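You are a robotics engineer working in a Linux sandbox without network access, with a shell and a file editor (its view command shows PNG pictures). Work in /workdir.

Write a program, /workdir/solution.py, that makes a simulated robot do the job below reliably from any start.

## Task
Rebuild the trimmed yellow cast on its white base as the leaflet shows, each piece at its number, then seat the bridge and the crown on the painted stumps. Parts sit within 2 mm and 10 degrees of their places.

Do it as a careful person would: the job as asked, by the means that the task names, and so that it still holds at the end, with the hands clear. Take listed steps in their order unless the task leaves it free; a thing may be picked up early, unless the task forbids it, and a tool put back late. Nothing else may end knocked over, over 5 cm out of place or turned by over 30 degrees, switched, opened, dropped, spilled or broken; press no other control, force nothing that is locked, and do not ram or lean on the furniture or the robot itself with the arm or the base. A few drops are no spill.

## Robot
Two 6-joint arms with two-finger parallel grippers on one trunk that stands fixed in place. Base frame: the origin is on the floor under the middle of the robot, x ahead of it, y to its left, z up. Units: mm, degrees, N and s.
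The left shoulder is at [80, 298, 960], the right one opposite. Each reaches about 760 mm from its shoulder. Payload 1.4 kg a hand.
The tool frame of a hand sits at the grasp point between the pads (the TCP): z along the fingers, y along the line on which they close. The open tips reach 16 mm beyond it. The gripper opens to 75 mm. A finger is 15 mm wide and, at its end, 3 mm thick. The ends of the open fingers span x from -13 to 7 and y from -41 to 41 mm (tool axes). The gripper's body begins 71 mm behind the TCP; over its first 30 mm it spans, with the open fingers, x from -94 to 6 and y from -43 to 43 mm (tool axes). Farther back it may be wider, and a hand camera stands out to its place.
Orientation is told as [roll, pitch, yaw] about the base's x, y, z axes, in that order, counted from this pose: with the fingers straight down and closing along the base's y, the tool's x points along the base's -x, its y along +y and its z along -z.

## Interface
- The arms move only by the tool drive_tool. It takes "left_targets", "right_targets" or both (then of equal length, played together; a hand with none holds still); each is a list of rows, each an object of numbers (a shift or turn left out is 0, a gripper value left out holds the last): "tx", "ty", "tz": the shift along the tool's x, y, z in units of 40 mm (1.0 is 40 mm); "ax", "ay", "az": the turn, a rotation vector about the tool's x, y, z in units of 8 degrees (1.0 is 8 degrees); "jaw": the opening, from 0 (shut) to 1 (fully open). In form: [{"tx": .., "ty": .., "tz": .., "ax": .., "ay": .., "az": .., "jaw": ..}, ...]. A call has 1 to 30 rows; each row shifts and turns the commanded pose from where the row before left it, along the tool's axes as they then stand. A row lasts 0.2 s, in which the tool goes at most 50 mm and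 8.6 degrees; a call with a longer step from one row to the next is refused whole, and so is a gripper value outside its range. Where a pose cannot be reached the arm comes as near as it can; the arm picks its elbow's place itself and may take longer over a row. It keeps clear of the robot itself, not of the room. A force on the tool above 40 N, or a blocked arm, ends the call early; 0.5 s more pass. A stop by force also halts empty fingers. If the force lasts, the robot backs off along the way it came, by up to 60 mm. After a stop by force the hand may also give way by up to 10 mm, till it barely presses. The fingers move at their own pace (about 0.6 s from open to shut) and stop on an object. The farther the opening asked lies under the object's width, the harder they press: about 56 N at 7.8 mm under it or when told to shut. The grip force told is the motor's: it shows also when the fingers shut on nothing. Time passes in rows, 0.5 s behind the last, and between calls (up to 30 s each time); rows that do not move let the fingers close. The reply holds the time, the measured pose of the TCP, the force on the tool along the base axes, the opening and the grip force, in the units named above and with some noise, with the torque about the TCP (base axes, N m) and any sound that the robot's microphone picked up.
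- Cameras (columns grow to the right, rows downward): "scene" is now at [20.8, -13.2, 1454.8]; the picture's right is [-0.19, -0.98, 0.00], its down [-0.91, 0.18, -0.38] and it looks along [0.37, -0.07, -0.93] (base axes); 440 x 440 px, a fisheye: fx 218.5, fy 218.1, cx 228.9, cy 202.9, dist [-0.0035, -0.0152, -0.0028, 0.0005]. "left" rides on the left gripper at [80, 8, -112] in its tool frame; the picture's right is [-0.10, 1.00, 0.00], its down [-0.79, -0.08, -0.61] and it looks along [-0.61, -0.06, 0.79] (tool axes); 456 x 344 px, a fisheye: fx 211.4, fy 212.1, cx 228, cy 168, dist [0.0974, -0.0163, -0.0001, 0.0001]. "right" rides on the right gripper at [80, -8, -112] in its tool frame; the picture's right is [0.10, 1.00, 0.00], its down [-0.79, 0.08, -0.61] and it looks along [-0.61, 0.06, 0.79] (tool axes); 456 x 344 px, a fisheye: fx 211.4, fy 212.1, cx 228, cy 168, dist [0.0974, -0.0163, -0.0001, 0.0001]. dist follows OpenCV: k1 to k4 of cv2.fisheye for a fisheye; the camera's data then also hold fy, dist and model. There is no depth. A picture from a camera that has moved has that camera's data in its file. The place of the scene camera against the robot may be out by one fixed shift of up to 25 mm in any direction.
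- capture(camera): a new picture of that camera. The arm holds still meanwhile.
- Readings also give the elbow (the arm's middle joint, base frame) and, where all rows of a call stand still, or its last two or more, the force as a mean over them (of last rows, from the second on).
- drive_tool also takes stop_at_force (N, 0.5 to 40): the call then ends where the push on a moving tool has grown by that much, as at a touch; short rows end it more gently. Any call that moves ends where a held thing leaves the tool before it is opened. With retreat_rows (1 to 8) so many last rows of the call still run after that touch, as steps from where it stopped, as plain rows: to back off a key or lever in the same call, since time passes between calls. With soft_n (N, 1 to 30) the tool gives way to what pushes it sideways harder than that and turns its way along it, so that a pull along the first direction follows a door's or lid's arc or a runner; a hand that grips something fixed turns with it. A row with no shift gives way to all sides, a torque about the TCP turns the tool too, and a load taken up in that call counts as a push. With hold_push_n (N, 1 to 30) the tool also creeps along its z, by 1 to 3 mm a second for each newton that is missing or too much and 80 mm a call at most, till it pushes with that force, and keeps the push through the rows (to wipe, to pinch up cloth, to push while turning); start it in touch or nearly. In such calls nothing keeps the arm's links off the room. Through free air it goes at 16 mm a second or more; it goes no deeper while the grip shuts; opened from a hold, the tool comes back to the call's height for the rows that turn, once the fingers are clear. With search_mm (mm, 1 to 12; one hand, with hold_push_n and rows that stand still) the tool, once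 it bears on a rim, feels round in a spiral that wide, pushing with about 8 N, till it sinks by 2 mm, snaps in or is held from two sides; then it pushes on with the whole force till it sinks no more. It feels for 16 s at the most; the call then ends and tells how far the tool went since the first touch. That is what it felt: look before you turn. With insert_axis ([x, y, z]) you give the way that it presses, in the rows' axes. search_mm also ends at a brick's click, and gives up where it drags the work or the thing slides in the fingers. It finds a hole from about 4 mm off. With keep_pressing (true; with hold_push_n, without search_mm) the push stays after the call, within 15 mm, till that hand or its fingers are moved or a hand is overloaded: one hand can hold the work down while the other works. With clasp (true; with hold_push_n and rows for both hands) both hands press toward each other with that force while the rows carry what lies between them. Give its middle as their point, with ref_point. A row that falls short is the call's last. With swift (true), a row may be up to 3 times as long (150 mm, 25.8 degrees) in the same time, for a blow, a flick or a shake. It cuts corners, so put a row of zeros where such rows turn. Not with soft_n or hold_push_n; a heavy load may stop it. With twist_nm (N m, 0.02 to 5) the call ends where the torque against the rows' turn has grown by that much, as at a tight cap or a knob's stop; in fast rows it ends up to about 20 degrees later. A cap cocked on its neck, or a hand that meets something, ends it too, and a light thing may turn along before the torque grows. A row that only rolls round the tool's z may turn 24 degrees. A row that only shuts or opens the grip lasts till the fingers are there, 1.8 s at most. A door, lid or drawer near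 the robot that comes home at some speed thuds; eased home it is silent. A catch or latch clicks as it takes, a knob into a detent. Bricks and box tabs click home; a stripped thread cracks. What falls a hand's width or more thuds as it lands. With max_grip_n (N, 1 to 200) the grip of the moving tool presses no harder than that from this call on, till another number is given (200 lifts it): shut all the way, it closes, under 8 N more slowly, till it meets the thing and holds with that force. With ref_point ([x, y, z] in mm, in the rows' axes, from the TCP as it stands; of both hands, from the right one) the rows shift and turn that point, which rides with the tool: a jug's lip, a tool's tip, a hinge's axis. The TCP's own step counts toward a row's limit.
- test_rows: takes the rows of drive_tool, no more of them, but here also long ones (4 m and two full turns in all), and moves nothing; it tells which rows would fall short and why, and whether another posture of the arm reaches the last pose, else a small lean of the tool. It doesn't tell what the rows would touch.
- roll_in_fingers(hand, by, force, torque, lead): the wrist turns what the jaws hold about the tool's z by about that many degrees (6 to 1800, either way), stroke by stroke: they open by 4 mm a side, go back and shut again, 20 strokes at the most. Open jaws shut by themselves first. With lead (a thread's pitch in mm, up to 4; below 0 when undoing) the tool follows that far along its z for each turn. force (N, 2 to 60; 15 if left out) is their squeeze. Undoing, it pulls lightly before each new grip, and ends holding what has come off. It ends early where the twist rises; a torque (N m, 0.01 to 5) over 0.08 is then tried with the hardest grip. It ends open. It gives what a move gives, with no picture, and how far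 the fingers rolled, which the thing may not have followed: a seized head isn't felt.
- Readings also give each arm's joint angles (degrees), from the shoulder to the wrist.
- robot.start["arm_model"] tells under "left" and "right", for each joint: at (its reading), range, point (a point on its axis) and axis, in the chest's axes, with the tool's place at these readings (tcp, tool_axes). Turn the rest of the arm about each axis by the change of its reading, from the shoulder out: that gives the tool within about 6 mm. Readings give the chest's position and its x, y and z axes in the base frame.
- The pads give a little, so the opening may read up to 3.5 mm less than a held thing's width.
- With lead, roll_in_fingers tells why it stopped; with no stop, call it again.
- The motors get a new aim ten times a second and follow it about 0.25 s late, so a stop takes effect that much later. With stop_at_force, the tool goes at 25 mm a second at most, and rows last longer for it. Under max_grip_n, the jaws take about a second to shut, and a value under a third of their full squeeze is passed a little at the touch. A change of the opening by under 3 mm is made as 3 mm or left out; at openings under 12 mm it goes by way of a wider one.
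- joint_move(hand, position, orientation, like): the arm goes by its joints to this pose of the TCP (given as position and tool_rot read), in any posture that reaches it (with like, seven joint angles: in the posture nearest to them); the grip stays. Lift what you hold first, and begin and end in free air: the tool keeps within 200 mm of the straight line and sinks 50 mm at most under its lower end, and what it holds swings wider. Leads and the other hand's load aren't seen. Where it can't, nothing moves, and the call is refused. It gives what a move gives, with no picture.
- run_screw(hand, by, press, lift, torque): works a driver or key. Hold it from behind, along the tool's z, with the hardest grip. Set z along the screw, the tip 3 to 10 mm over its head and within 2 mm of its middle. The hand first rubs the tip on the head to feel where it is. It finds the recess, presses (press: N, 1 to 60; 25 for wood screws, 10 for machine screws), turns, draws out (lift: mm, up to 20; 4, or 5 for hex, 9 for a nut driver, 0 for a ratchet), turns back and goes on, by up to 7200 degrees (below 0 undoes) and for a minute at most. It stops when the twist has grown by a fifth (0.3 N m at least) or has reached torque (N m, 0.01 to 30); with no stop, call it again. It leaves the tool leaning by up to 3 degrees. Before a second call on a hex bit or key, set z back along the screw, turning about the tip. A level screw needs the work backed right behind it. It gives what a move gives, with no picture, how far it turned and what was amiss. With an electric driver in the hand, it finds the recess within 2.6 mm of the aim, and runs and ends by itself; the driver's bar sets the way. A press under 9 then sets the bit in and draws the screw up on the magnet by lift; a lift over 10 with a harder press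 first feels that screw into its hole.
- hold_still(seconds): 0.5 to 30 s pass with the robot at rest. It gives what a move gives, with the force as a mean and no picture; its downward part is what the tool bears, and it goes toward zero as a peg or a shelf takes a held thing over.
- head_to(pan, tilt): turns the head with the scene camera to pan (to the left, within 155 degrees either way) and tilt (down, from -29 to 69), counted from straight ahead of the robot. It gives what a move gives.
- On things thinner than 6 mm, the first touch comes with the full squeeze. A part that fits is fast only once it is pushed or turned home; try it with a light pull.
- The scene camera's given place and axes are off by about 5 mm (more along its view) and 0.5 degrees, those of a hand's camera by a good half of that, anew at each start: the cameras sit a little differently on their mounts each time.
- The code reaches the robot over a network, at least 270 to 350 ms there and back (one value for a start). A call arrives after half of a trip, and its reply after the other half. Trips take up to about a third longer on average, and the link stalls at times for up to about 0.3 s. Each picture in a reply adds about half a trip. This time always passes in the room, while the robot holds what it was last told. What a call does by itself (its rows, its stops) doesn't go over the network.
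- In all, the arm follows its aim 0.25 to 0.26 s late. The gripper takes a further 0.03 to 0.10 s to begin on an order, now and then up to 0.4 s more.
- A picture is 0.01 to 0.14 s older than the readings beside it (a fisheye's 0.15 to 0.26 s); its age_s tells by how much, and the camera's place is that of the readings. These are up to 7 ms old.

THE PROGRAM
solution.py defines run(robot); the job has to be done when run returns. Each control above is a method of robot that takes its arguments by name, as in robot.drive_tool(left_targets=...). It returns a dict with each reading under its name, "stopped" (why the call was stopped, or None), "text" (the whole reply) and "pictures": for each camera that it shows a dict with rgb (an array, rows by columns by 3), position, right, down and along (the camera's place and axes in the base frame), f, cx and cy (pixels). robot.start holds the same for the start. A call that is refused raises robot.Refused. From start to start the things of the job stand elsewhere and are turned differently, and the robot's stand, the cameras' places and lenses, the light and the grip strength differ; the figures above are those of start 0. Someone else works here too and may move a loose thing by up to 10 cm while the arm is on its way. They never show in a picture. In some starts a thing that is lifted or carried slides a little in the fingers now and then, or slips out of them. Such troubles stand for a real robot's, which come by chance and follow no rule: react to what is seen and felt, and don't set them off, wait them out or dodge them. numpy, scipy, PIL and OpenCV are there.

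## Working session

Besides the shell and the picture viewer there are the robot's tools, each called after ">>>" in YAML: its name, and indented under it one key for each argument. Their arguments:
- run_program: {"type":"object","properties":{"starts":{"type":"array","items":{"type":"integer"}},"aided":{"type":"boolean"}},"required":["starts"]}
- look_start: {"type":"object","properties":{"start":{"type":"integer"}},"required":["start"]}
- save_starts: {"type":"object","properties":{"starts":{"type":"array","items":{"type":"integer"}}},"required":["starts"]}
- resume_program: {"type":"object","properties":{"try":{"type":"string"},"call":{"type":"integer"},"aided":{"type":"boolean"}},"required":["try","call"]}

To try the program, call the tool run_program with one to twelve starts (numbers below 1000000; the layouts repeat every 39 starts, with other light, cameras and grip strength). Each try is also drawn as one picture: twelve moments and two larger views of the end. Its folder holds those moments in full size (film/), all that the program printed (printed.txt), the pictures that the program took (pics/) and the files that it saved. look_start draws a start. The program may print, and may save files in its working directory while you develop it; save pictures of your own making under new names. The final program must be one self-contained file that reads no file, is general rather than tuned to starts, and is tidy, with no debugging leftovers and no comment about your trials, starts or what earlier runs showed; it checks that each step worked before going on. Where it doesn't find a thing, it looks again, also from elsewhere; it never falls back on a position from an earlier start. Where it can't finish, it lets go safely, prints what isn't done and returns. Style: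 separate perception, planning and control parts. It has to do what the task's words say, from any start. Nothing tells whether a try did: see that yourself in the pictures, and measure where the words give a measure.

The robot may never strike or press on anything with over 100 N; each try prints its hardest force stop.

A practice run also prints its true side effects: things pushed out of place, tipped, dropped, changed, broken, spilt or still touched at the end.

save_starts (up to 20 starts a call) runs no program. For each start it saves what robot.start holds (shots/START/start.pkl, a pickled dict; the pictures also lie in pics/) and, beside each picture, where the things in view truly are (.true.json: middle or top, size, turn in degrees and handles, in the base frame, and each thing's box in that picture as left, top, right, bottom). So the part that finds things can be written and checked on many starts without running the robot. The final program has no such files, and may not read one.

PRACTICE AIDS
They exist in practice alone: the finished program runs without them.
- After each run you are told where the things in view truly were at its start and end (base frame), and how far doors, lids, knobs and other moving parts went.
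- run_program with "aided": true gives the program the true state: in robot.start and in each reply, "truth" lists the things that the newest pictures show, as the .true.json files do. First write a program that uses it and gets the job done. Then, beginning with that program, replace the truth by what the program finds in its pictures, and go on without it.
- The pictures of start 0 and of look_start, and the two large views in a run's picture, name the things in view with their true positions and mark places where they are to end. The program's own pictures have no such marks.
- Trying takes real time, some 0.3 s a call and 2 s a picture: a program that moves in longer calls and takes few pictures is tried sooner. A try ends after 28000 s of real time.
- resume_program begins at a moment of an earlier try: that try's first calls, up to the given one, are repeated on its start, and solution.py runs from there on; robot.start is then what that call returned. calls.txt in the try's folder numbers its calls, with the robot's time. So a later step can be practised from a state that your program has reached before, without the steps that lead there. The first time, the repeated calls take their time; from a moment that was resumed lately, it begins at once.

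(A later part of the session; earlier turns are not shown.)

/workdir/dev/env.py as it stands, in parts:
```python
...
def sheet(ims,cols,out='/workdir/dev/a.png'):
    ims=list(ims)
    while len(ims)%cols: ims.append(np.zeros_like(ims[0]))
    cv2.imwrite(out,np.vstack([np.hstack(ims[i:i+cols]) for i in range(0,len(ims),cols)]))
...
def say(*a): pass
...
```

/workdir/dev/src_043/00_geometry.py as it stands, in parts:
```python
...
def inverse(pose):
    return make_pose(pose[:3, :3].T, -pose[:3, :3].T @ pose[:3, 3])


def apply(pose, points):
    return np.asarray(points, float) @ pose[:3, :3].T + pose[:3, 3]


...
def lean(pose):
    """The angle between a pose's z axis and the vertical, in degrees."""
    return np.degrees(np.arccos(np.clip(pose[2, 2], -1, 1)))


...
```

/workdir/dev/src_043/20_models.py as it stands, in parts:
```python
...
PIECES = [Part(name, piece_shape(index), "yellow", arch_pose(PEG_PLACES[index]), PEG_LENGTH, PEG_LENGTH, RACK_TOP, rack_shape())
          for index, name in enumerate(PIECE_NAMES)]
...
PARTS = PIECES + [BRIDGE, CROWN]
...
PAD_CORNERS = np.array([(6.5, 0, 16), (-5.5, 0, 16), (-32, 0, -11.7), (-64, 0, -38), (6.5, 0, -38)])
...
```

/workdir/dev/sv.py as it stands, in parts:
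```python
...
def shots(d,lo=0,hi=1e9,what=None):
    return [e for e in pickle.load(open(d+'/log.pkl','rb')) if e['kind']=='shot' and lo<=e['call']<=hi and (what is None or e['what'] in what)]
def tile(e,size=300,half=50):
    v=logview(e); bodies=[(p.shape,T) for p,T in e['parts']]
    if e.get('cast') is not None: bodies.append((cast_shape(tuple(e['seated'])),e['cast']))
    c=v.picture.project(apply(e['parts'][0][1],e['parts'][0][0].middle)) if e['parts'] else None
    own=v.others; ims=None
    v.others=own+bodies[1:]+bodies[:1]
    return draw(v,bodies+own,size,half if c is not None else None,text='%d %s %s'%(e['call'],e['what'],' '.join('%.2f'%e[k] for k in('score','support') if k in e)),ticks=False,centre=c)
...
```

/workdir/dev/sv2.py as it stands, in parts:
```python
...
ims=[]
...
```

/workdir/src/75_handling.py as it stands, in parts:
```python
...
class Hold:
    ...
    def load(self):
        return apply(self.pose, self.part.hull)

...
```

>>> run_program:
  starts: [9,11,14,16,2,4,5,6,10,17,18]
  aided: true

```text
start 9: the program ran to its end; ended at 2191 s after 985 calls; force stops 0; side effects: none; picture: runs/043_start9/film.png
truly, at the start (base frame, mm): white cast base middle [469.0, -43.0, 767.0], turned 85.0 degrees; red die middle [284.0, -134.0, 754.0], turned 28.0 degrees; gap piece middle [412.0, 65.0, 751.0], turned -38.0 degrees; blue die middle [384.0, -96.0, 754.0], turned 97.0 degrees; short front piece middle [291.0, -51.0, 760.0], turned -42.0 degrees; long front piece middle [478.0, -345.0, 755.0], turned -57.0 degrees; green die middle [338.0, -162.0, 754.0], turned -30.0 degrees; molar piece middle [370.0, -195.0, 745.0], turned -31.0 degrees; porcelain bridge middle [341.0, 7.0, 766.0], turned -42.0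 degrees; wooden die rack middle [491.0, -202.0, 753.0], turned -45.0 degrees; wooden die rack middle [291.0, -51.0, 753.0], turned -42.0 degrees; bur stand middle [568.0, -306.0, 751.0], turned -45.0 degrees; black sanding drum middle [634.0, -202.0, 767.0], turned -45.0 degrees; white felt wheel middle [672.0, -241.0, 763.0], turned -45.0 degrees; blue drying rack middle [653.0, -221.0, 749.0], turned -45.0 degrees; cast leaflet middle [645.0, 44.0, 873.0], turned -44.0 degrees
truly, at the end (base frame, mm): white cast base middle [470.0, -38.0, 767.0], turned 78.0 degrees; red die middle [451.0, -60.0, 798.0], turned -7.0 degrees; gap piece middle [462.0, -61.0, 795.0], turned 1.0 degrees; blue die middle [471.0, -60.0, 798.0], turned 11.0 degrees; short front piece middle [485.0, -52.0, 799.0], turned 42.0 degrees; long front piece middle [488.0, -28.0, 799.0], turned 123.0 degrees; green die middle [472.0, -13.0, 798.0], turned 154.0 degrees; molar piece middle [462.0, -9.0, 799.0], turned 162.0 degrees; porcelain bridge middle [460.0, -60.0, 812.0], turned 2.0 degrees; porcelain crown middle [472.0, -13.0, 812.0], turned 154.0 degrees
Trouble: the molar piece is not where it was
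Trouble: the bridge does not go in
Trouble: the crown does not go in
Trouble: the base is not where it was
Trouble: the base is not to be seen
Trouble: the base is not where it was
Trouble: the molar piece is not where it was
DONE

start 11: the program ran to its end; ended at 1577 s after 779 calls; force stops 0; side effects: none; picture: runs/043_start11/film.png
truly, at the start (base frame, mm): white cast base middle [562.0, 95.0, 767.0], turned -69.0 degrees; red die middle [478.0, 19.0, 754.0], turned -5.0 degrees; gap piece middle [503.0, 175.0, 751.0], turned -87.0 degrees; blue die middle [382.0, 17.0, 754.0], turned -109.0 degrees; short front piece middle [385.0, 135.0, 760.0], turned -47.0 degrees; long front piece middle [591.0, -34.0, 760.0], turned -44.0 degrees; green die middle [478.0, 210.0, 754.0], turned 166.0 degrees; molar piece middle [486.0, -47.0, 745.0], turned 97.0 degrees; porcelain bridge middle [439.0, 188.0, 766.0], turned -47.0 degrees; wooden die rack middle [384.0, 135.0, 753.0], turned -47.0 degrees
truly, at the end (base frame, mm): white cast base middle [561.0, 95.0, 767.0], turned -70.0 degrees; red die middle [564.0, 124.0, 798.0], turned -156.0 degrees; short front piece middle [540.0, 99.0, 799.0], turned -106.0 degrees; long front piece middle [551.0, 78.0, 799.0], turned -25.0 degrees; green die middle [432.0, 31.0, 747.0], turned -20.0 degrees; molar piece middle [486.0, -47.0, 745.0], turned 97.0 degrees; porcelain crown middle [638.0, 22.0, 766.0], turned -40.0 degrees; wooden die rack middle [386.0, 133.0, 753.0], turned -46.0 degrees; wooden die rack middle [614.0, -7.0, 753.0], turned -40.0 degrees; blue polishing lens middle [721.0, -6.0, 764.0], turned -45.0 degrees; black sanding drum middle [740.0, -25.0, 767.0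], turned -45.0 degrees; bur stand middle [674.0, -130.0, 751.0], turned -45.0 degrees; cast leaflet middle [766.0, 187.0, 873.0], turned -45.0 degrees; green polishing cone middle [759.0, -44.0, 770.0], turned -45.0 degrees; blue drying rack middle [759.0, -45.0, 749.0], turned -45.0 degrees
Trouble: the left arm was stopped: stopped in row 12 (left hand): the arm was blocked (hand on something outside); the commanded pose is now the measured one
Trouble: the left arm was stopped: stopped in row 12 (left hand): the arm was blocked (hand on something outside); the commanded pose is now the measured one
Trouble: the left arm was stopped: stopped in row 11 (left hand): the arm was blocked (hand on something outside); the commanded pose is now the measured one
Trouble: the left arm was stopped: stopped in row 11 (left hand): the arm was blocked (hand on something outside); the commanded pose is now the measured one
Trouble: the left arm was stopped: stopped in row 11 (left hand): the arm was blocked (hand on something outside); the commanded pose is now the measured one
Trouble: the left arm was stopped: stopped in row 12 (left hand): the arm was blocked (hand on something outside); the commanded pose is now the measured one
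Trouble: the left arm was stopped: stopped in row 12 (left hand): the arm was blocked (hand on something outside); the commanded pose is now the measured one
Trouble: the left arm was stopped: stopped in row 12 (left hand): the arm was blocked (hand on something outside); the commanded pose is now the measured one
Trouble: the left arm was stopped: stopped in row 12 (left hand): the arm was blocked (hand on something outside); the commanded pose is now the measured one
Trouble: the left arm was stopped: stopped in row 12 (left hand): the arm was blocked (hand on something outside); the commanded pose is now the measured one
Trouble: the left arm was stopped: stopped in row 12 (left hand): the arm was blocked (hand on something outside); the commanded pose is now the measured one
Trouble: the long front piece does not go in
Trouble: the long front piece is not where it was
Trouble: the green die is not where it was
^
  File "solution.py", line 2854, in persist
    self.recover(trouble)
    ~~~~~~~~~~~~^^^^^^^^^
  File "solution.py", line 2829, in recover
    say(); budget() #DEV
           ~~~~~~^^
  File "solution.py", line 3008, in budget
    if len(TROUBLES)>=LIMIT: raise RuntimeError('too many troubles')
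                             ^^^^^^^^^^^^^^^^^^^^^^^^^^^^^^^^^^^^^^^
RuntimeError: too many troubles

start 14: the program ran to its end; ended at 1348 s after 573 calls; force stops 0; side effects: none; picture: runs/043_start14/film.png
truly, at the start (base frame, mm): white cast base middle [505.0, -21.0, 767.0], turned 39.0 degrees; red die middle [464.0, -143.0, 754.0], turned -32.0 degrees; gap piece middle [421.0, 109.0, 751.0], turned -48.0 degrees; blue die middle [440.0, -165.0, 754.0], turned 134.0 degrees; short front piece middle [355.0, -109.0, 755.0], turned -54.0 degrees; long front piece middle [525.0, -315.0, 755.0], turned -158.0 degrees; green die middle [377.0, -202.0, 754.0], turned 46.0 degrees; molar piece middle [395.0, -140.0, 745.0], turned 167.0 degrees; porcelain bridge middle [410.0, 59.0, 766.0], turned -45.0 degrees; wooden die rack middle [357.0, 3.0, 753.0], turned -45.0 degrees; wooden die rack middle [527.0, -166.0, 753.0], turned -45.0 degrees; bur stand middle [603.0, -271.0, 751.0], turned -45.0 degrees; black sanding drum middle [669.0, -167.0, 767.0], turned -45.0 degrees; cast leaflet middle [693.0, 61.0, 873.0], turned -51.0 degrees; blue drying rack middle [688.0, -186.0, 749.0], turned -45.0 degrees
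truly, at the end (base frame, mm): white cast base middle [435.0, -73.0, 767.0], turned 40.0 degrees; red die middle [406.0, -80.0, 798.0], turned -45.0 degrees; gap piece middle [414.0, -86.0, 795.0], turned -37.0 degrees; blue die middle [422.0, -91.0, 798.0], turned -27.0 degrees; short front piece middle [438.0, -94.0, 799.0], turned 5.0 degrees; long front piece middle [455.0, -77.0, 799.0], turned 88.0 degrees; green die middle [451.0, -56.0, 798.0], turned 117.0 degrees; molar piece middle [446.0, -46.0, 799.0], turned 127.0 degrees; porcelain bridge middle [413.0, -85.0, 812.0], turned -35.0 degrees; porcelain crown middle [451.0, -56.0, 812.0], turned 117.0 degrees
Trouble: the left camera does not see the base well
DONE

start 16: the program ran to its end; ended at 2094 s after 855 calls; force stops 0; side effects: none; picture: runs/043_start16/film.png
truly, at the start (base frame, mm): white cast base middle [460.0, -68.0, 767.0], turned 150.0 degrees; gap piece middle [343.0, -40.0, 756.0], turned 131.0 degrees; blue die middle [440.0, -267.0, 754.0], turned -160.0 degrees; short front piece middle [343.0, -103.0, 755.0], turned -23.0 degrees; long front piece middle [508.0, -289.0, 755.0], turned 127.0 degrees; green die middle [406.0, -136.0, 754.0], turned -125.0 degrees; molar piece middle [421.0, -164.0, 745.0], turned -55.0 degrees; porcelain bridge middle [382.0, 44.0, 766.0], turned -42.0 degrees; wooden die rack middle [332.0, -13.0, 753.0], turned -42.0 degrees; wooden die rack middle [554.0, -135.0, 753.0], turned -41.0 degrees; bur stand middle [603.0, -271.0, 751.0], turned -45.0 degrees
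truly, at the end (base frame, mm): white cast base middle [460.0, -69.0, 767.0], turned 150.0 degrees; red die middle [476.0, -93.0, 798.0], turned 66.0 degrees; gap piece middle [480.0, -83.0, 795.0], turned 72.0 degrees; blue die middle [482.0, -74.0, 798.0], turned 82.0 degrees; short front piece middle [479.0, -58.0, 799.0], turned 115.0 degrees; long front piece middle [388.0, -149.0, 749.0], turned -164.0 degrees; green die middle [423.0, -115.0, 745.0], turned -51.0 degrees; molar piece middle [422.0, -157.0, 745.0], turned -67.0 degrees; porcelain bridge middle [382.0, 44.0, 766.0], turned -42.0 degrees; wooden die rack middle [331.0, -13.0, 753.0], turned -42.0 degrees; wooden die rack middle [554.0, -135.0, 753.0], turned -41.0 degrees; bur stand middle [603.0, -271.0, 751.0], turned -45.0 degrees; blue drying rack middle [688.0, -186.0, 749.0], turned -45.0 degrees; white felt wheel middle [707.0, -205.0, 763.0], turned -45.0 degrees; cast leaflet middle [748.0, 19.0, 873.0], turned -48.0 degrees
Trouble: the right arm was stopped: stopped in row 6 (right hand): the held thing left the tool; the commanded pose is now the measured one
Trouble: the right arm was stopped: stopped in row 5 (right hand): the held thing left the tool; the commanded pose is now the measured one
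Trouble: the blue die is not where it was
Trouble: the right arm was stopped: stopped in row 9 (right hand): the held thing left the tool; the commanded pose is now the measured one
Trouble: the fingers do not hold the long front piece as meant
Trouble: the fingers do not hold the long front piece as meant
Trouble: the fingers do not hold the long front piece as meant
Trouble: the fingers do not hold the long front piece as meant
Trouble: the fingers do not hold the long front piece as meant
Trouble: the fingers do not hold the long front piece as meant
Trouble: the fingers do not hold the long front piece as meant
Trouble: the left arm was stopped: stopped in row 1 (left hand): the held thing left the tool; the commanded pose is now the measured one
Trouble: the left arm was stopped: stopped in row 2 (left hand): the held thing left the tool; the commanded pose is now the measured one
Trouble: the fingers do not hold the long front piece as meant
^
  File "solution.py", line 2854, in persist
    self.recover(trouble)
    ~~~~~~~~~~~~^^^^^^^^^
  File "solution.py", line 2829, in recover
    say(); budget() #DEV
           ~~~~~~^^
  File "solution.py", line 3008, in budget
    if len(TROUBLES)>=LIMIT: raise RuntimeError('too many troubles')
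                             ^^^^^^^^^^^^^^^^^^^^^^^^^^^^^^^^^^^^^^^
RuntimeError: too many troubles

start 2: the program did not end by itself; ended at 1249 s after 506 calls; force stops 0; side effects: none; picture: runs/043_start2/film.png
truly, at the start (base frame, mm): white cast base middle [425.0, 16.0, 767.0], turned -45.0 degrees; red die middle [483.0, 77.0, 754.0], turned -148.0 degrees; gap piece middle [260.0, -79.0, 751.0], turned 46.0 degrees; blue die middle [473.0, -78.0, 754.0], turned -23.0 degrees; short front piece middle [359.0, -52.0, 755.0], turned 0.0 degrees; long front piece middle [394.0, -220.0, 755.0], turned -76.0 degrees; green die middle [270.0, 69.0, 754.0], turned -50.0 degrees; molar piece middle [334.0, -16.0, 745.0], turned -46.0 degrees; porcelain bridge middle [375.0, 94.0, 766.0], turned -45.0 degrees; wooden die rack middle [322.0, 39.0, 753.0], turned -45.0 degrees; wooden die rack middle [491.0, -131.0, 753.0], turned -45.0 degrees; bur stand middle [568.0, -235.0, 751.0], turned -45.0 degrees; black sanding drum middle [634.0, -131.0, 767.0], turned -45.0 degrees; cast leaflet middle [649.0, 126.0, 873.0], turned -50.0 degrees; blue drying rack middle [653.0, -151.0, 749.0], turned -45.0 degrees
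truly, at the end (base frame, mm): white cast base middle [425.0, 16.0, 767.0], turned -45.0 degrees; red die middle [416.0, 44.0, 798.0], turned -130.0 degrees; gap piece middle [410.0, 35.0, 795.0], turned -121.0 degrees; blue die middle [406.0, 27.0, 798.0], turned -111.0 degrees; short front piece middle [383.0, -79.0, 748.0], turned -25.0 degrees; long front piece middle [394.0, -220.0, 755.0], turned -76.0 degrees; molar piece middle [334.0, -16.0, 745.0], turned -46.0 degrees; porcelain crown middle [518.0, -104.0, 766.0], turned -45.0 degrees; wooden die rack middle [491.0, -131.0, 753.0], turned -45.0 degrees; wooden die rack middle [322.0, 39.0, 753.0], turned -45.0 degrees; blue polishing lens middle [615.0, -112.0, 764.0], turned -45.0 degrees; bur stand middle [568.0, -235.0, 751.0], turned -45.0 degrees; black sanding drum middle [634.0, -131.0, 767.0], turned -45.0 degrees; blue drying rack middle [653.0, -151.0, 749.0], turned -45.0 degrees; cast leaflet middle [649.0, 126.0, 873.0], turned -50.0 degrees
Trouble: the short front piece is not where it was
Trouble: the short front piece is not where it was
Trouble: the short front piece is not where it was
Trouble: the short front piece is not where it was
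Trouble: the right arm was stopped: stopped in row 11 (right hand): the held thing left the tool; the commanded pose is now the measured one
Trouble: no grip takes the short front piece to its seat
Trouble: no grip takes the short front piece to its seat
Trouble: no grip takes the short front piece to its seat

start 4: the program ran to its end; ended at 1392 s after 645 calls; force stops 0; side effects: none; picture: runs/043_start4/film.png
truly, at the start (base frame, mm): white cast base middle [463.0, 97.0, 767.0], turned -54.0 degrees; red die middle [631.0, 73.0, 754.0], turned -141.0 degrees; gap piece middle [580.0, 115.0, 751.0], turned -67.0 degrees; short front piece middle [364.0, 153.0, 760.0], turned -43.0 degrees; long front piece middle [509.0, -133.0, 755.0], turned -120.0 degrees; green die middle [328.0, 43.0, 754.0], turned 167.0 degrees; molar piece middle [557.0, -181.0, 745.0], turned -16.0 degrees; porcelain bridge middle [414.0, 210.0, 766.0], turned -43.0 degrees; wooden die rack middle [363.0, 152.0, 753.0], turned -43.0 degrees; cast leaflet middle [671.0, 234.0, 873.0], turned -38.0 degrees; wooden die rack middle [528.0, -25.0, 753.0], turned -50.0 degrees
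truly, at the end (base frame, mm): white cast base middle [463.0, 97.0, 767.0], turned -54.0 degrees; red die middle [458.0, 126.0, 798.0], turned -139.0 degrees; gap piece middle [451.0, 118.0, 795.0], turned -131.0 degrees; blue die middle [445.0, 111.0, 798.0], turned -121.0 degrees; short front piece middle [441.0, 95.0, 799.0], turned -89.0 degrees; long front piece middle [457.0, 77.0, 799.0], turned -8.0 degrees; molar piece middle [488.0, 84.0, 799.0], turned 29.0 degrees; porcelain bridge middle [452.0, 119.0, 812.0], turned -131.0 degrees; porcelain crown middle [478.0, 80.0, 812.0], turned 24.0 degrees
DONE

start 5: the program ran to its end; ended at 5649 s after 2387 calls; force stops 0; side effects: none; picture: runs/043_start5/film.png
truly, at the start (base frame, mm): white cast base middle [467.0, 113.0, 767.0], turned -132.0 degrees; red die middle [252.0, 52.0, 754.0], turned -119.0 degrees; gap piece middle [420.0, 264.0, 751.0], turned 113.0 degrees; blue die middle [467.0, 228.0, 754.0], turned 32.0 degrees; short front piece middle [358.0, 145.0, 760.0], turned -45.0 degrees; long front piece middle [535.0, -156.0, 755.0], turned 154.0 degrees; green die middle [378.0, 60.0, 754.0], turned 174.0 degrees; molar piece middle [447.0, 14.0, 745.0], turned 144.0 degrees; porcelain bridge middle [410.0, 200.0, 766.0], turned -45.0 degrees; wooden die rack middle [357.0, 145.0, 753.0], turned -45.0 degrees; cast leaflet middle [707.0, 167.0, 873.0], turned -44.0 degrees
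truly, at the end (base frame, mm): white cast base middle [468.0, 113.0, 767.0], turned -132.0 degrees; red die middle [495.0, 123.0, 798.0], turned 143.0 degrees; gap piece middle [486.0, 129.0, 795.0], turned 151.0 degrees; blue die middle [478.0, 132.0, 798.0], turned 161.0 degrees; long front piece middle [447.0, 114.0, 799.0], turned -86.0 degrees; green die middle [453.0, 93.0, 798.0], turned -56.0 degrees; molar piece middle [460.0, 85.0, 799.0], turned -47.0 degrees; porcelain bridge middle [487.0, 128.0, 812.0], turned 152.0 degrees; porcelain crown middle [355.0, 13.0, 744.0], turned 121.0 degrees; wooden die rack middle [361.0, 148.0, 753.0], turned -45.0 degrees; wooden die rack middle [544.0, -39.0, 753.0], turned -55.0 degrees; bur stand middle [603.0, -130.0, 751.0], turned -45.0 degrees; blue drying rack middle [689.0, -45.0, 749.0], turned -45.0 degrees; cast leaflet middle [707.0, 167.0, 873.0], turned -44.0 degrees
Trouble: the blue die is not where it was
Trouble: the blue die is not where it was
Trouble: the molar piece is not where it was
Trouble: the left arm was stopped: stopped in row 2 (left hand): the held thing left the tool; the commanded pose is now the measured one
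Trouble: the fingers do not hold the crown as meant
Trouble: the crown does not go in
Trouble: the crown has been moved
Trouble: the fingers do not hold the crown as meant
Trouble: no grip on the crown has led to its seat
Trouble: no grip on the crown has led to its seat
Trouble: no grip on the crown has led to its seat
Trouble: the crown has been moved
Trouble: the crown is not where it was
Trouble: the crown is not where it was
^
  File "solution.py", line 2854, in persist
    self.recover(trouble)
    ~~~~~~~~~~~~^^^^^^^^^
  File "solution.py", line 2829, in recover
    say(); budget() #DEV
           ~~~~~~^^
  File "solution.py", line 3008, in budget
    if len(TROUBLES)>=LIMIT: raise RuntimeError('too many troubles')
                             ^^^^^^^^^^^^^^^^^^^^^^^^^^^^^^^^^^^^^^^
RuntimeError: too many troubles

start 6: the program ran to its end; ended at 1474 s after 640 calls; force stops 0; side effects: none; picture: runs/043_start6/film.png
truly, at the start (base frame, mm): white cast base middle [459.0, 69.0, 767.0], turned -67.0 degrees; red die middle [359.0, -29.0, 754.0], turned -117.0 degrees; gap piece middle [529.0, 126.0, 751.0], turned -64.0 degrees; blue die middle [356.0, -81.0, 754.0], turned 126.0 degrees; short front piece middle [325.0, 129.0, 760.0], turned -49.0 degrees; long front piece middle [518.0, -203.0, 755.0], turned 121.0 degrees; green die middle [337.0, 11.0, 754.0], turned -69.0 degrees; molar piece middle [391.0, -111.0, 745.0], turned -57.0 degrees; porcelain bridge middle [382.0, 180.0, 766.0], turned -49.0 degrees; wooden die rack middle [325.0, 129.0, 753.0], turned -49.0 degrees; cast leaflet middle [672.0, 192.0, 873.0], turned -45.0 degrees; wooden die rack middle [551.0, -6.0, 753.0], turned -50.0 degrees; bur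 stand middle [568.0, -165.0, 751.0], turned -45.0 degrees
truly, at the end (base frame, mm): white cast base middle [459.0, 69.0, 767.0], turned -67.0 degrees; red die middle [461.0, 98.0, 798.0], turned -153.0 degrees; gap piece middle [452.0, 92.0, 795.0], turned -144.0 degrees; blue die middle [445.0, 86.0, 798.0], turned -134.0 degrees; short front piece middle [437.0, 71.0, 799.0], turned -104.0 degrees; long front piece middle [449.0, 50.0, 799.0], turned -21.0 degrees; green die middle [471.0, 47.0, 798.0], turned 8.0 degrees; molar piece middle [481.0, 50.0, 799.0], turned 15.0 degrees; porcelain bridge middle [453.0, 92.0, 812.0], turned -144.0 degrees; porcelain crown middle [470.0, 48.0, 812.0], turned 8.0 degrees
Trouble: the molar piece is not where it was
Trouble: the molar piece is not where it was
DONE

start 10: the program ran to its end; ended at 3805 s after 1486 calls; force stops 0; side effects: none; picture: runs/043_start10/film.png
truly, at the start (base frame, mm): white cast base middle [457.0, 36.0, 767.0], turned 45.0 degrees; red die middle [331.0, 116.0, 754.0], turned -28.0 degrees; gap piece middle [233.0, 31.0, 751.0], turned -70.0 degrees; blue die middle [472.0, -64.0, 754.0], turned 91.0 degrees; short front piece middle [363.0, -28.0, 755.0], turned -152.0 degrees; long front piece middle [386.0, -84.0, 755.0], turned 89.0 degrees; green die middle [392.0, -164.0, 754.0], turned 32.0 degrees; molar piece middle [565.0, -155.0, 745.0], turned 23.0 degrees; porcelain bridge middle [382.0, 90.0, 766.0], turned -46.0 degrees; wooden die rack middle [328.0, 36.0, 753.0], turned -46.0 degrees; wooden die rack middle [491.0, -131.0, 753.0], turned -45.0 degrees; bur stand middle [568.0, -236.0, 751.0], turned -45.0 degrees; black sanding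 drum middle [634.0, -131.0, 767.0], turned -45.0 degrees; cast leaflet middle [653.0, 121.0, 873.0], turned -40.0 degrees; blue drying rack middle [653.0, -151.0, 749.0], turned -45.0 degrees; white felt wheel middle [672.0, -170.0, 763.0], turned -45.0 degrees
truly, at the end (base frame, mm): white cast base middle [457.0, 36.0, 767.0], turned 45.0 degrees; red die middle [429.0, 27.0, 798.0], turned -40.0 degrees; gap piece middle [438.0, 20.0, 795.0], turned -32.0 degrees; blue die middle [446.0, 16.0, 798.0], turned -22.0 degrees; short front piece middle [462.0, 15.0, 799.0], turned 9.0 degrees; long front piece middle [477.0, 34.0, 799.0], turned 91.0 degrees; green die middle [472.0, 55.0, 798.0], turned 122.0 degrees; molar piece middle [466.0, 63.0, 799.0], turned 128.0 degrees; porcelain bridge middle [437.0, 22.0, 812.0], turned -32.0 degrees; porcelain crown middle [350.0, -115.0, 744.0], turned -78.0 degrees; wooden die rack middle [491.0, -132.0, 753.0], turned -45.0 degrees; wooden die rack middle [351.0, 21.0, 753.0], turned -23.0 degrees; bur stand middle [568.0, -236.0, 751.0], turned -45.0 degrees; blue polishing lens middle [615.0, -112.0, 764.0], turned -45.0 degrees; black sanding drum middle [634.0, -131.0, 767.0], turned -45.0 degrees; blue drying rack middle [653.0, -151.0, 749.0], turned -45.0 degrees
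Trouble: the crown is not where it was
Trouble: the fingers do not hold the crown as meant
Trouble: the crown has been moved
Trouble: the fingers do not get down beside the crown
Trouble: the fingers do not get down beside the crown
Trouble: the crown is not where it was
Trouble: the fingers do not get down beside the crown
Trouble: the fingers do not hold the crown as meant
Trouble: the fingers do not hold the crown as meant
Trouble: the fingers do not get down beside the crown
Trouble: no grip takes the crown to its seat
Trouble: no grip takes the crown to its seat
Trouble: no grip takes the crown to its seat
   self.place(part)
    ~~~~~~~~~~^^^^^^
  File "solution.py", line 2920, in place
    self.persist(attempt, 14, "the %s is not seated" % part.name)
    ~~~~~~~~~~~~^^^^^^^^^^^^^^^^^^^^^^^^^^^^^^^^^^^^^^^^^^^^^^^^^
  File "solution.py", line 2860, in persist
    raise Hopeless("%s (%s)" % (failure, trouble))
<run_path>.Hopeless: the crown is not seated (the fingers do not hold the crown as meant)

start 17: the program ran to its end; ended at 1557 s after 681 calls; force stops 0; side effects: none; picture: runs/043_start17/film.png
truly, at the start (base frame, mm): white cast base middle [438.0, -61.0, 767.0], turned -129.0 degrees; red die middle [352.0, -119.0, 754.0], turned -96.0 degrees; gap piece middle [487.0, 30.0, 751.0], turned 43.0 degrees; blue die middle [355.0, -182.0, 754.0], turned 52.0 degrees; short front piece middle [353.0, 8.0, 760.0], turned -42.0 degrees; long front piece middle [479.0, -206.0, 760.0], turned -43.0 degrees; green die middle [518.0, 16.0, 754.0], turned 161.0 degrees; molar piece middle [623.0, -190.0, 745.0], turned -176.0 degrees; porcelain bridge middle [402.0, 65.0, 766.0], turned -42.0 degrees; wooden die rack middle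 [352.0, 8.0, 753.0], turned -42.0 degrees; wooden die rack middle [505.0, -180.0, 753.0], turned -43.0 degrees; bur stand middle [603.0, -271.0, 751.0], turned -45.0 degrees; black sanding drum middle [669.0, -167.0, 767.0], turned -45.0 degrees
truly, at the end (base frame, mm): white cast base middle [438.0, -61.0, 767.0], turned -129.0 degrees; red die middle [464.0, -49.0, 798.0], turned 147.0 degrees; gap piece middle [455.0, -44.0, 795.0], turned 155.0 degrees; blue die middle [446.0, -41.0, 798.0], turned 165.0 degrees; short front piece middle [430.0, -41.0, 799.0], turned -164.0 degrees; long front piece middle [418.0, -62.0, 799.0], turned -86.0 degrees; green die middle [425.0, -82.0, 798.0], turned -52.0 degrees; molar piece middle [432.0, -90.0, 799.0], turned -44.0 degrees; porcelain bridge middle [455.0, -46.0, 812.0], turned 155.0 degrees; porcelain crown middle [425.0, -81.0, 812.0], turned -53.0 degrees
Trouble: the blue die is not where it was
Trouble: the blue die is not where it was
DONE

start 18: the program ran to its end; ended at 1709 s after 764 calls; force stops 0; side effects: none; picture: runs/043_start18/film.png
truly, at the start (base frame, mm): white cast base middle [451.0, 51.0, 767.0], turned -42.0 degrees; red die middle [412.0, 160.0, 754.0], turned -25.0 degrees; gap piece middle [341.0, 157.0, 756.0], turned -45.0 degrees; blue die middle [502.0, 129.0, 754.0], turned -176.0 degrees; short front piece middle [356.0, 86.0, 755.0], turned 37.0 degrees; long front piece middle [459.0, -90.0, 760.0], turned -49.0 degrees; green die middle [363.0, -45.0, 754.0], turned -118.0 degrees; molar piece middle [328.0, 12.0, 745.0], turned 89.0 degrees; porcelain bridge middle [367.0, 185.0, 766.0], turned -45.0 degrees; wooden die rack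 middle [314.0, 130.0, 753.0], turned -45.0 degrees; cast leaflet middle [633.0, 207.0, 873.0], turned -49.0 degrees; wooden die rack middle [487.0, -67.0, 753.0], turned -49.0 degrees; bur stand middle [568.0, -165.0, 751.0], turned -45.0 degrees
truly, at the end (base frame, mm): white cast base middle [451.0, 51.0, 767.0], turned -42.0 degrees; red die middle [441.0, 78.0, 798.0], turned -128.0 degrees; gap piece middle [435.0, 70.0, 795.0], turned -122.0 degrees; blue die middle [431.0, 61.0, 798.0], turned -109.0 degrees; short front piece middle [431.0, 45.0, 799.0], turned -78.0 degrees; long front piece middle [450.0, 31.0, 799.0], turned 4.0 degrees; green die middle [471.0, 37.0, 798.0], turned 34.0 degrees; molar piece middle [479.0, 44.0, 799.0], turned 43.0 degrees; porcelain bridge middle [436.0, 71.0, 812.0], turned -119.0 degrees; porcelain crown middle [470.0, 37.0, 812.0], turned 31.0 degrees
Trouble: the crown does not go in
Trouble: the crown does not go in
Trouble: the crown does not go in
DONE
```

```bash
cd /workdir; for s in 11 2; do echo "== $s"; tail -n +1 runs/043_start$s/say.txt | cut -c1-170 | tail -42; done; tail -3 runs/043_start2/calls.txt | cut -c1-200
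```

```text
== 11
190 pick gap piece left tilt -7 off 1.3 tries 1 [-0.4 1.4 0.6] w 10.7 10.1 sc 1.52 sank [-0.1 0.1 1.5]
201 put 0 2 [0.7 -0.7 2.2 -0.1 -0. -0.] -0.4
222 pick gap piece left tilt -30 off 1.2 tries 2 [0. 0.1 0.6] w 14.0 13.2 sc 1.43 sank [0.4 -0.2 0.2]
240 in  [2.6 -2.8 10.7] [1.2 -0.7 4.2] P[0.7 -0.4 2.9] P[0.7 -0.3 2.7] aim [1.1 0.1 10.6] h 2.0 [-0.7 0.8 3.1]
247 check [-0.1 0.2 -0.2 1.2] 1.54
247 CK 2
260 pick blue die left tilt 15 off 3.0 tries 1 [1.4 0.9 0.1] w 14.0 13.0 sc 0.95 sank [1.1 -1.3 -0.1]
280 in  [2.8 -3.1 10.7] [0.8 -0.8 8.1] P[0.2 0.2 5.9] P[0.3 0.2 5.2] P[0.3 0.2 5.1] aim [-0.3 0.1 10.7] h 4.2 [0.4 0.6 -2.]
287 check [-0.3 0.2 0.1 0.3] 1.32
287 CK 3
298 pick short front piece left tilt -30 off 0.5 tries 0 [-0.4 1.2 1.1] w 14.8 14.1 sc 1.38 sank [0.7 -0.3 0.2]
316 in  [2.4 -4.1 10.9] [-2. -1.4 5.2] P[-1.3 -0.7 0.8] P[-2.5 -1.4 1.3] aim [-1.3 -0.3 10.8] h 0.2 [-0. 0.8 -0.8]
323 check [0. 0.8 -0.2 -0.7] 1.19
323 CK 4
336 pick long front piece left tilt -45 off 2.9 tries 1 [-0.2 -0.6 -0.1] w 14.7 14.7 sc 1.18 sank [-0.5 0.3 -0.5]
354
381
400
419
438
465
482
505
526
549
574
607 out  [1.4 -5.2 10.1] [-1.1 -0.9 10.] [-0.6 -0.4 10.2] [-2.8 -1.5 10.] [-1.1 -0.5 10.1] [-1. -1.3 9.9] [-0.4 -0.4 9.9] [-1.3 -1.3 9.9] [-5. -2.6 10.2] [-1.5 1.9 10.2] 
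607
617 put 2 2 [2. -0.8 3. 0.1 -0.3 -0.2] 0.5
623
669 pick long front piece right tilt -30 off -0.9 tries 5 [-0.7 0.8 1.4] w 37.5 37.0 sc 1.55 sank [-0. 0.2 0.4]
680 put 90 2 [1.2 0.9 0.1 0. -0. -0.6] 1.0
698 pick long front piece left tilt -45 off 1.4 tries 0 [-0.5 -0.1 0.] w 37.5 37.0 sc 1.31 sank [0.5 -0.2 0.3]
708 put 2 1 [2.1 -3.2 2.5 0.1 -0.2 -0.6] 0.3
725 pick long front piece left tilt -22 off 2.0 tries 0 [0.5 -0.1 0.1] w 15.0 14.3 sc 1.41 sank [-0.5 0.1 0.1]
743 in  [2.9 -5.9 11.4] [-0.6 -0.6 4.1] P[-0.5 -0.5 0.7] P[-0.1 -0.3 0.7] aim [-1.5 -0.1 11.2] h -0.3 [0.5 -0.5 -0.4]
750 check [-0.1 0.4 0.5 0.] 1.43
750 CK 5
762 pick green die left tilt 0 off None tries 2 [0.4 -0.7 0.9] w 10.7 10.1 sc 1.18 sank [0. -0. -0.1]
773 put 0 1 [0.6 0.1 5.1 -0. -0.3 0.2] -1.0
779
779 cpu 147 t None
== 2
115 CK 0
115 [('mol', 1.4, 90, ''), ('sho', 1.4, 119, '')] 9
130 pick red die left tilt 0 off 1.2 tries 2 [0.2 0.4 0.4] w 9.8 8.9 sc 1.37 sank [-1. 0.6 -0.7]
146 in  [0. -1.4 6.5] P[-0.3 -1.3 1.] P[-0.5 -1.2 1.] aim [-0.1 -0.7 11.1] h 0.2 [-0.8 0.6 0.1]
153 check [0.1 -0.1 0.4 0.3] 1.31
153 CK 1
164 pick gap piece left tilt -22 off 4.3 tries 0 [0.2 -0.5 0.8] w 14.0 13.2 sc 1.30 sank [-0.1 0.3 0.1]
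183 in  [4. -3.7 11.] [0.6 -0.5 4.7] P[1.2 -0.1 4.5] P[0.4 -0.1 0.9] aim [1.3 -0.1 10.9] h -0.0 [1.4 1.1 1.3]
190 check [-0.2 0.9 0.3 0.4] 1.45
190 CK 2
211 pick blue die left tilt -22 off 3.3 tries 5 [-0.6 2.2 -0.2] w 14.0 12.9 sc 1.28 sank [1.1 -1.1 0.2]
231 in  [2.5 -2.3 10.6] [-2.1 -0.2 6.9] P[-1.4 -0.2 3.5] P[-1.4 0.2 2.4] P[-0.5 0.4 1.2] aim [-0.9 0.1 10.6] h 0.4 [1. 1.4 -1.8]
238 check [-0.1 0. -0.2 0.7] 1.17
238 CK 3
251 pick short front piece left tilt 16 off 6.0 tries 1 [0.9 0.6 -0.1] w 29.7 29.4 sc 1.29 sank [0.1 -0.2 0.3]
261 put 175 1 [1.3 -2. 4.2 0. 0. -0.3] -0.9
267
297 pick short front piece right tilt 16 off 0.3 tries 1 [0.9 -0. 0.4] w 29.7 29.7 sc 1.37 sank [0.4 0.1 0.]
307 put 175 1 [3.5 1. 2.7 0.1 -0.5 -0.4] -0.8
313
343 pick short front piece right tilt 16 off -0.8 tries 1 [0. 0.8 -0.5] w 29.7 29.7 sc 1.25 sank [-0.1 -0.1 -0.]
353 put 175 1 [6.7 3.3 2.2 0. -0.7 -0.4] -0.4
359
389 pick short front piece right tilt 16 off -0.3 tries 1 [0.2 0.3 0.9] w 29.7 29.0 sc 1.26 sank [0.3 0.1 0.2]
399 put 175 1 [5.7 2.9 2.2 0.2 -0.6 -0.4] -0.5
405
435 pick short front piece right tilt -7 off 0.2 tries 1 [-0.7 -1. 0.6] w 30.3 29.7 sc 1.38 sank [0.1 0. 0.]
440
482 pick short front piece left tilt 8 off 3.9 tries 6 [-0.2 -0.4 0.5] w 33.4 33.3 sc 1.17 sank [-0.2 0.3 1.4]
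485
487
489
497 put 90 1 [0.5 -1.6 7.1 -0. -0.2 0.] -0.3
504 1243.9 s capture
505 1248.1 s drive_tool
506 1248.4 s capture
```

View /workdir/runs/043_start11/film.png

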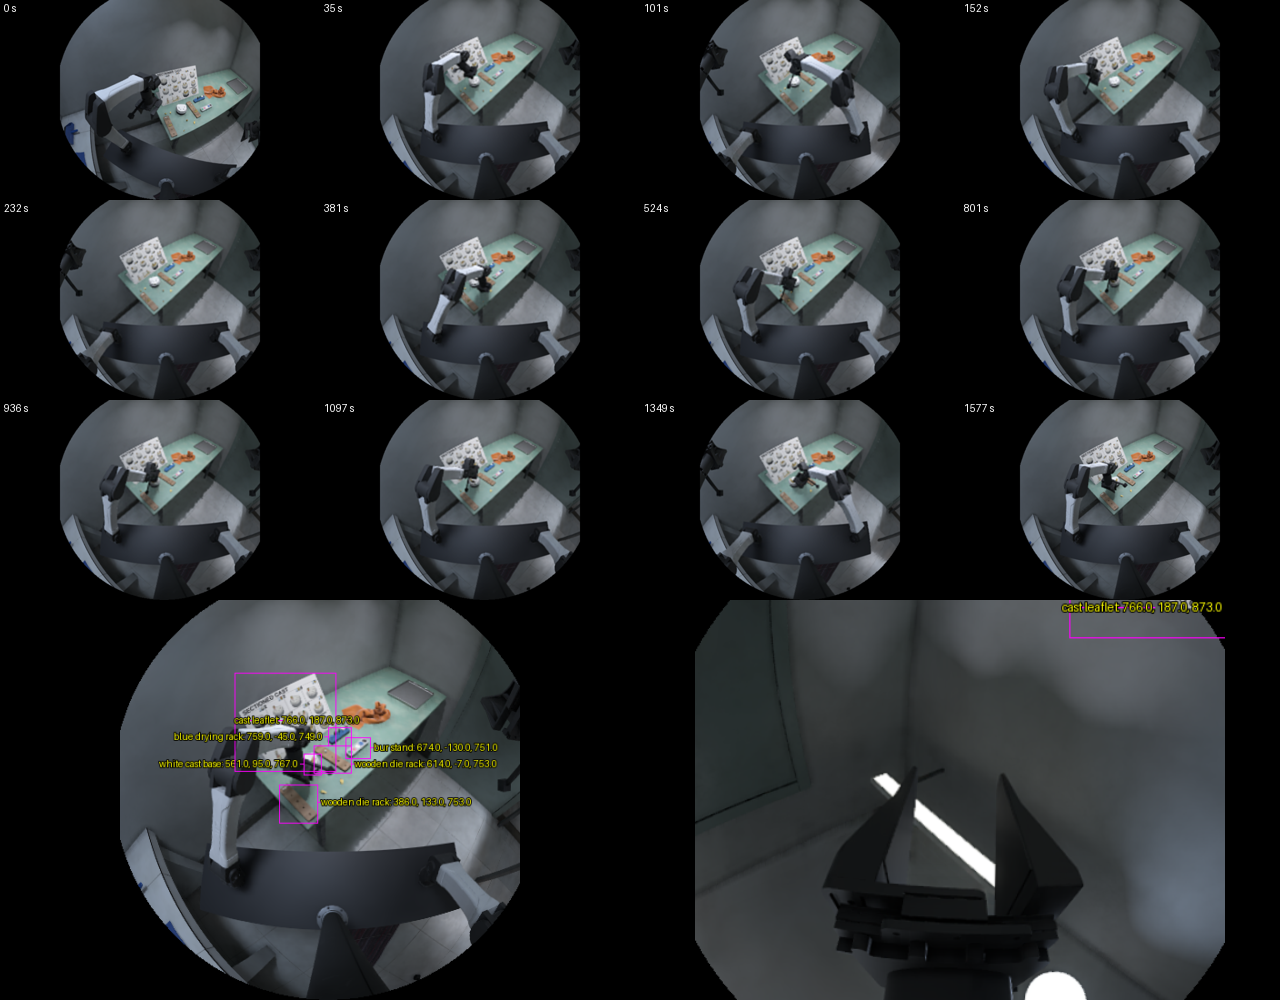

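```bash
cd /workdir && for s in 9 11 14 16 2 4 5 6 10 17 18; do d=runs/043_start$s; echo $s $(stat -c %y $d/say.txt | cut -c12-19) $(stat -c %y $d/film.png | cut -c12-19) $(tail -1 $d/say.txt | cut -c1-40); done; ls -la --time-style=full-iso runs/043_start2 | cut -c30-120; cat runs/043_start2/printed.txt | tail -5 | cut -c1-200; free -m; nproc
```

```text
9 20:15:26 00:00:00 985 cpu 253 t 2190.6
11 19:59:14 00:00:00 779 cpu 147 t None
14 19:52:58 00:00:00 573 cpu 158 t 1348.3
16 19:59:18 00:00:00 855 cpu 215 t 2094.3
2 19:46:43 00:00:00 497 put 90 1 [0.5 -1.6 7.1 -0. -0.2 0.]
4 19:53:39 00:00:00 645 cpu 158 t 1391.9
5 20:55:35 00:00:00 2387 cpu 701 t None
6 19:54:48 00:00:00 640 cpu 175 t 1473.5
10 20:28:00 00:00:00 1486 cpu 534 t 3804.5
17 19:56:29 00:00:00 681 cpu 177 t 1556.8
18 20:04:34 00:00:00 764 cpu 189 t 1708.4

4096 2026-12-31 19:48:42.001504639 +0000 .
4096 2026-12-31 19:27:32.085451076 +0000 ..
1041 1970-01-01 00:00:00.000000000 +0000 calls.txt
5811 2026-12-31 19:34:08.073787758 +0000 ck_0.pkl
6231 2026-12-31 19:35:17.303577755 +0000 ck_1.pkl
7188 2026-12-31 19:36:32.755528452 +0000 ck_2.pkl
8043 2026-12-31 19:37:59.302110675 +0000 ck_3.pkl
4096 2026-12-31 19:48:41.953504637 +0000 film
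6222 1970-01-01 00:00:00.000000000 +0000 film.png
0480 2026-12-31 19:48:11.453503351 +0000 pics
 516 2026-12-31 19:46:19.817498642 +0000 printed.txt
1754 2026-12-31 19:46:43.949499660 +0000 say.txt
2039 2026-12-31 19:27:06.206152295 +0000 solution.py
Trouble: the short front piece is not where it was
Trouble: the right arm was stopped: stopped in row 11 (right hand): the held thing left the tool; the commanded pose is now the measured one
Trouble: no grip takes the short front piece to its seat
Trouble: no grip takes the short front piece to its seat
Trouble: no grip takes the short front piece to its seat
               total        used        free      shared  buff/cache   available
Mem:            3984         310        3737          13         121        3674
Swap:              0           0           0
2
```

```bash
cd /workdir && cat > dev/t_tr.py <<'E'
# say.txt with the true pose of the part beside each line
exec(open("dev/env.py").read())
d='runs/'+sys.argv[1]; lo,hi=int(sys.argv[2]),int(sys.argv[3]); name=sys.argv[4]
L=pickle.load(open(d+'/log.pkl','rb')); ev=[]; last=None
for e in L:
    if lo<=e['call']<=hi:
        if e['kind']=='shot' and e.get('truth'):
            t=[t for t in e['truth'] if name in t['name']]
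            if t:
                t=t[0]; k=np.r_[t['centre'],t['tilt'],t['yaw']]
                own=[T for p,T in e['parts'] if name in p.name]; P=[p for p in PARTS if name in p.name][0]
                if last is None or (np.abs(k-last)[:4].max()>4 and e['what']!='held') or abs(k[3]-last[3])>6 or e.get('first'):
                    ev.append((e['call'],'    true %s t%d y%d'%(np.int32(k[:3]),k[3],k[4])+(' | %s %s l%d %.2f'%(e['what'],np.int32(apply(own[0],P.middle)),lean(own[0]),e['score']) if own else '')))
                last=k
        if e['kind']=='examine' and e['finds'] and name in e['finds'][0][0] and e['count']>0 and e['finds'][0][2]>0.8:
            ev.append((e['call'],'    exam l%d %s %.2f'%(lean(e['finds'][0][1]),e['finds'][0][1][2,:2].round(1),e['finds'][0][2])))
tr=[l[9:75].strip() for l in open(d+'/printed.txt') if l.startswith('Trouble')]
for l in open(d+'/say.txt'):
    a=l.split(); c=int(a[0]); s=' '.join(a[1:]) if len(a)>1 else 'TROUBLE '+(tr.pop(0) if tr else '')
    if lo<=c<=hi: ev.append((c+.5,s[:130]))
for c,s in sorted(ev): print(int(c),s)
E
python dev/t_tr.py 043_start16 380 900 long | cut -c1-150
```

```text
380 pick blue die right tilt -15 off 1.6 tries 2 [-0.7 -0. 0.3] w 14.0 12.9 sc 1.29 sank [-0.4 -0.1 0.2]
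383     true [ 508 -289  755] t0 y127
400 in [3.1 -3.8 10.5] [-1.4 -0.2 8.3] P[-0.7 -0.1 1.1] P[-1.4 -0.3 1.] aim [-0.7 0.1 10.5] h 0.2 [-0.6 2.2 2.1]
408 CK 3
408 check [0. -0.1 0.1 -0.7] 1.09
412     true [ 508 -289  755] t0 y127
420 pick short front piece right tilt 0 off 1.7 tries 0 [0.1 -1. 1.] w 15.3 14.6 sc 1.16 sank [0.2 0. 0.]
438 in [2.4 -5. 11.7] [-0.9 -0.5 6.5] P[-1.1 -0.7 2.4] P[-1. -0.3 2.4] aim [-0.9 -0.1 11.5] h 0.6 [1.8 0.4 -0.]
446 CK 4
446 check [-0.5 0.1 -0.5 0.3] 1.46
450     true [ 508 -289  755] t0 y127 | sight [ 512 -292  752] l0 1.03
466 pick long front piece right tilt -7 off 1.3 tries 2 [0.1 -0.7 0.8] w 15.1 14.6 sc 1.26 sank [0.7 -0.2 0.1]
471 TROUBLE the right arm was stopped: stopped in row 9 (right hand): the held
494     exam l113 [0.  0.9] 1.37
498     true [ 404 -187  750] t116 y-10 | sight [ 407 -185  746] l113 1.32
506 pick long front piece right tilt -16 off 1.5 tries 0 [0.6 -0.4 -0.1] w 37.5 35.3 sc 1.35 sank [0.1 0.1 0.3]
512     true [ 449 -223  776] t89 y-82 | held [ 451 -223  777] l90 1.09
517 put 90 2 [0. -0.6 5.8 -0.1 0.1 0.3] -0.4
523     true [ 447 -220  749] t90 y-82 | sight [ 450 -220  746] l89 1.24
526     true [ 447 -220  749] t90 y-82 | sight [ 454 -217  748] l90 1.11
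540 TROUBLE the fingers do not hold the long front piece as meant
540 pick long front piece right tilt -45 off 1.3 tries 2 [0.2 -1.1 -0.6] w 37.5 28.5 sc 1.04 sank [1.4 0.7 1.6]
560     exam l113 [0.  0.9] 1.37
563     true [ 442 -220  750] t116 y-75 | sight [ 448 -219  745] l113 1.29
577 TROUBLE the fingers do not hold the long front piece as meant
577 pick long front piece right tilt -16 off 1.6 tries 3 [-0.2 -1.6 -0.] w 37.5 16.3 sc 1.36 sank [0.1 0.5 0.3]
597     exam l90 [0. 1.] 1.37
600     true [ 442 -255  749] t90 y-108 | sight [ 452 -257  745] l90 1.23
614 TROUBLE the fingers do not hold the long front piece as meant
614 pick long front piece right tilt -45 off 1.5 tries 1 [-1.7 -0.6 -0.] w 37.5 0.0 sc 1.23 sank [0.2 -0. 0.6]
632     exam l113 [0.  0.9] 1.40
635     true [ 437 -231  750] t116 y104 | sight [ 441 -233  748] l113 1.12
647 TROUBLE the fingers do not hold the long front piece as meant
647 pick long front piece right tilt 8 off 1.5 tries 2 [-0.2 0.7 0.6] w 37.5 31.2 sc 1.21 sank [0.2 -0.4 3.2]
667     exam l90 [0. 1.] 1.34
670     true [ 433 -240  749] t90 y109 | sight [ 436 -240  747] l89 1.24
682 TROUBLE the fingers do not hold the long front piece as meant
682 pick long front piece right tilt 7 off 1.9 tries 2 [-0.1 1.4 -0.1] w 37.5 29.8 sc 1.29 sank [0.8 -0.7 6.7]
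702     exam l90 [0. 1.] 1.39
705     true [ 433 -243  749] t90 y110 | sight [ 437 -242  746] l90 1.25
715 TROUBLE the fingers do not hold the long front piece as meant
715 pick long front piece right tilt 15 off 2.1 tries 1 [-0.2 0.7 -0.3] w 37.5 30.6 sc 1.22 sank [-0.3 -0.6 5.6]
735     exam l90 [0. 1.] 1.40
738     true [ 433 -246  749] t90 y113 | sight [ 440 -247  745] l89 1.27
750 TROUBLE the fingers do not hold the long front piece as meant
750 pick long front piece right tilt -22 off 1.3 tries 1 [-0.1 0.9 -0.1] w 37.5 28.9 sc 1.24 sank [1.8 -0. 1.8]
770     exam l90 [0. 1.] 1.35
773     true [ 438 -240  749] t90 y107 | sight [ 445 -240  745] l89 1.31
783 pick long front piece right tilt -22 off 1.4 tries 1 [0. -0.2 0.5] w 37.5 35.9 sc 1.36 sank [0.4 0. 0.2]
794 put 90 2 [0. -0.5 1.1 -0.1 0.1 -0.] 0.4
800     true [ 343 -118  750] t116 y-138 | sight [ 344 -113  742] l90 0.92
804     true [ 343 -118  750] t116 y-138 | sight [ 342 -112  754] l90 0.96
817 TROUBLE the left arm was stopped: stopped in row 1 (left hand): the held t
822     true [ 350 -124  750] t116 y-124 | sight [ 346 -119  754] l90 1.21
837 TROUBLE the left arm was stopped: stopped in row 2 (left hand): the held t
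843     true [ 370 -140  749] t90 y-167 | sight [ 360 -124  756] l89 0.83
855 TROUBLE the fingers do not hold the long front piece as meant
855 cpu 215 t 2094.3
855 pick long front piece right tilt -45 off -2.3 tries 2 [1.4 0.4 0.] w 37.5 0.0 sc 0.88 sank [0.2 0.4 0.]
```

```bash
cd /workdir && cat dev/sv2.py | cut -c1-250; python - <<'E' | cut -c1-200
exec(open('/workdir/dev/sv.py').read().split("if sys.argv")[0])
S=shots('runs/043_start16',490,860,['sight']); ims=[]
P=PIECES[4]; c=P.shape.corners; A=c[(c[:,0]<c[:,0].min()+1.5)]; B=c[c[:,0]>c[:,0].max()-1.5]; print(A.round(1).tolist(),B.round(1).tolist())
for call in (506,540,577,614,647,682,715,750,783):
    e=[e for e in S if e['call']<call][-1]; T=inverse(e['tool'])@e['parts'][0][1]
    print(call,'tilt %d'%np.degrees(np.arcsin(e['tool'][2,0])),'tip z %.1f'%(apply(e['tool'],PAD_CORNERS)[:,2].min()-apply(e['parts'][0][1],P.hull)[:,2].min()),apply(T,A[:2])[:,::2].round(1).tolist(),apply(T,B[:2])[:,::2].round(1).tolist())
    ims.append(tile(e,300,70))
sheet(ims,5)
E
```

```text
exec(open('/workdir/dev/sv.py').read().split("if sys.argv")[0])
ims=[]
for a in sys.argv[2:]:
    run,calls=a.split(':'); d=glob.glob('/workdir/runs/%s*'%run)[0]; E=shots(d)
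    for c in calls.split(','):
        e=min(E,key=lambda e:abs(e['call']-int(c))); ims.append(tile(e,250,float(sys.argv[1])))
        if e['parts'] and e.get('truth'):
            p,T=e['parts'][0]; t=[t for t in e['truth'] if p.name in t['name']]
            if t: print(e['call'],e['what'],'lean %d'%lean(T),apply(T,p.middle).round(),'true',np.round(t[0]['centre']),'tilt',t[0].get('tilt'))
sheet(ims,min(6,len(ims)))
[[-19.5, 1.0, 0.0], [-19.5, 1.0, 9.8]] [[18.3, -2.6, 0.0], [18.3, -2.6, 9.8], [17.2, -0.3, 12.7]]
506 tilt -15 tip z 4.6 [[-6.1, 13.8], [3.7, 15.1]] [[-5.0, 14.4], [4.8, 15.8]]
540 tilt -44 tip z 4.1 [[0.6, 18.9], [7.6, 12.0]] [[1.5, 18.3], [8.5, 11.4]]
577 tilt -15 tip z 5.0 [[-3.5, 14.4], [6.2, 15.8]] [[-5.0, 13.9], [4.7, 15.3]]
614 tilt -44 tip z 6.3 [[1.2, 21.9], [8.2, 15.1]] [[2.6, 18.7], [9.7, 11.9]]
647 tilt 8 tip z 4.5 [[5.6, 13.2], [-3.8, 15.8]] [[6.2, 11.7], [-3.3, 14.4]]
682 tilt 8 tip z 4.4 [[1.7, 15.4], [-8.0, 14.0]] [[-1.4, 14.6], [-11.1, 13.2]]
715 tilt 15 tip z 4.0 [[2.0, 16.0], [-7.5, 13.5]] [[0.9, 15.4], [-8.6, 12.8]]
750 tilt -23 tip z 5.0 [[7.8, 14.5], [-1.2, 18.5]] [[5.5, 14.4], [-3.4, 18.5]]
783 tilt -22 tip z 4.2 [[6.3, 13.3], [-2.8, 17.0]] [[8.3, 13.7], [-0.8, 17.4]]
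```

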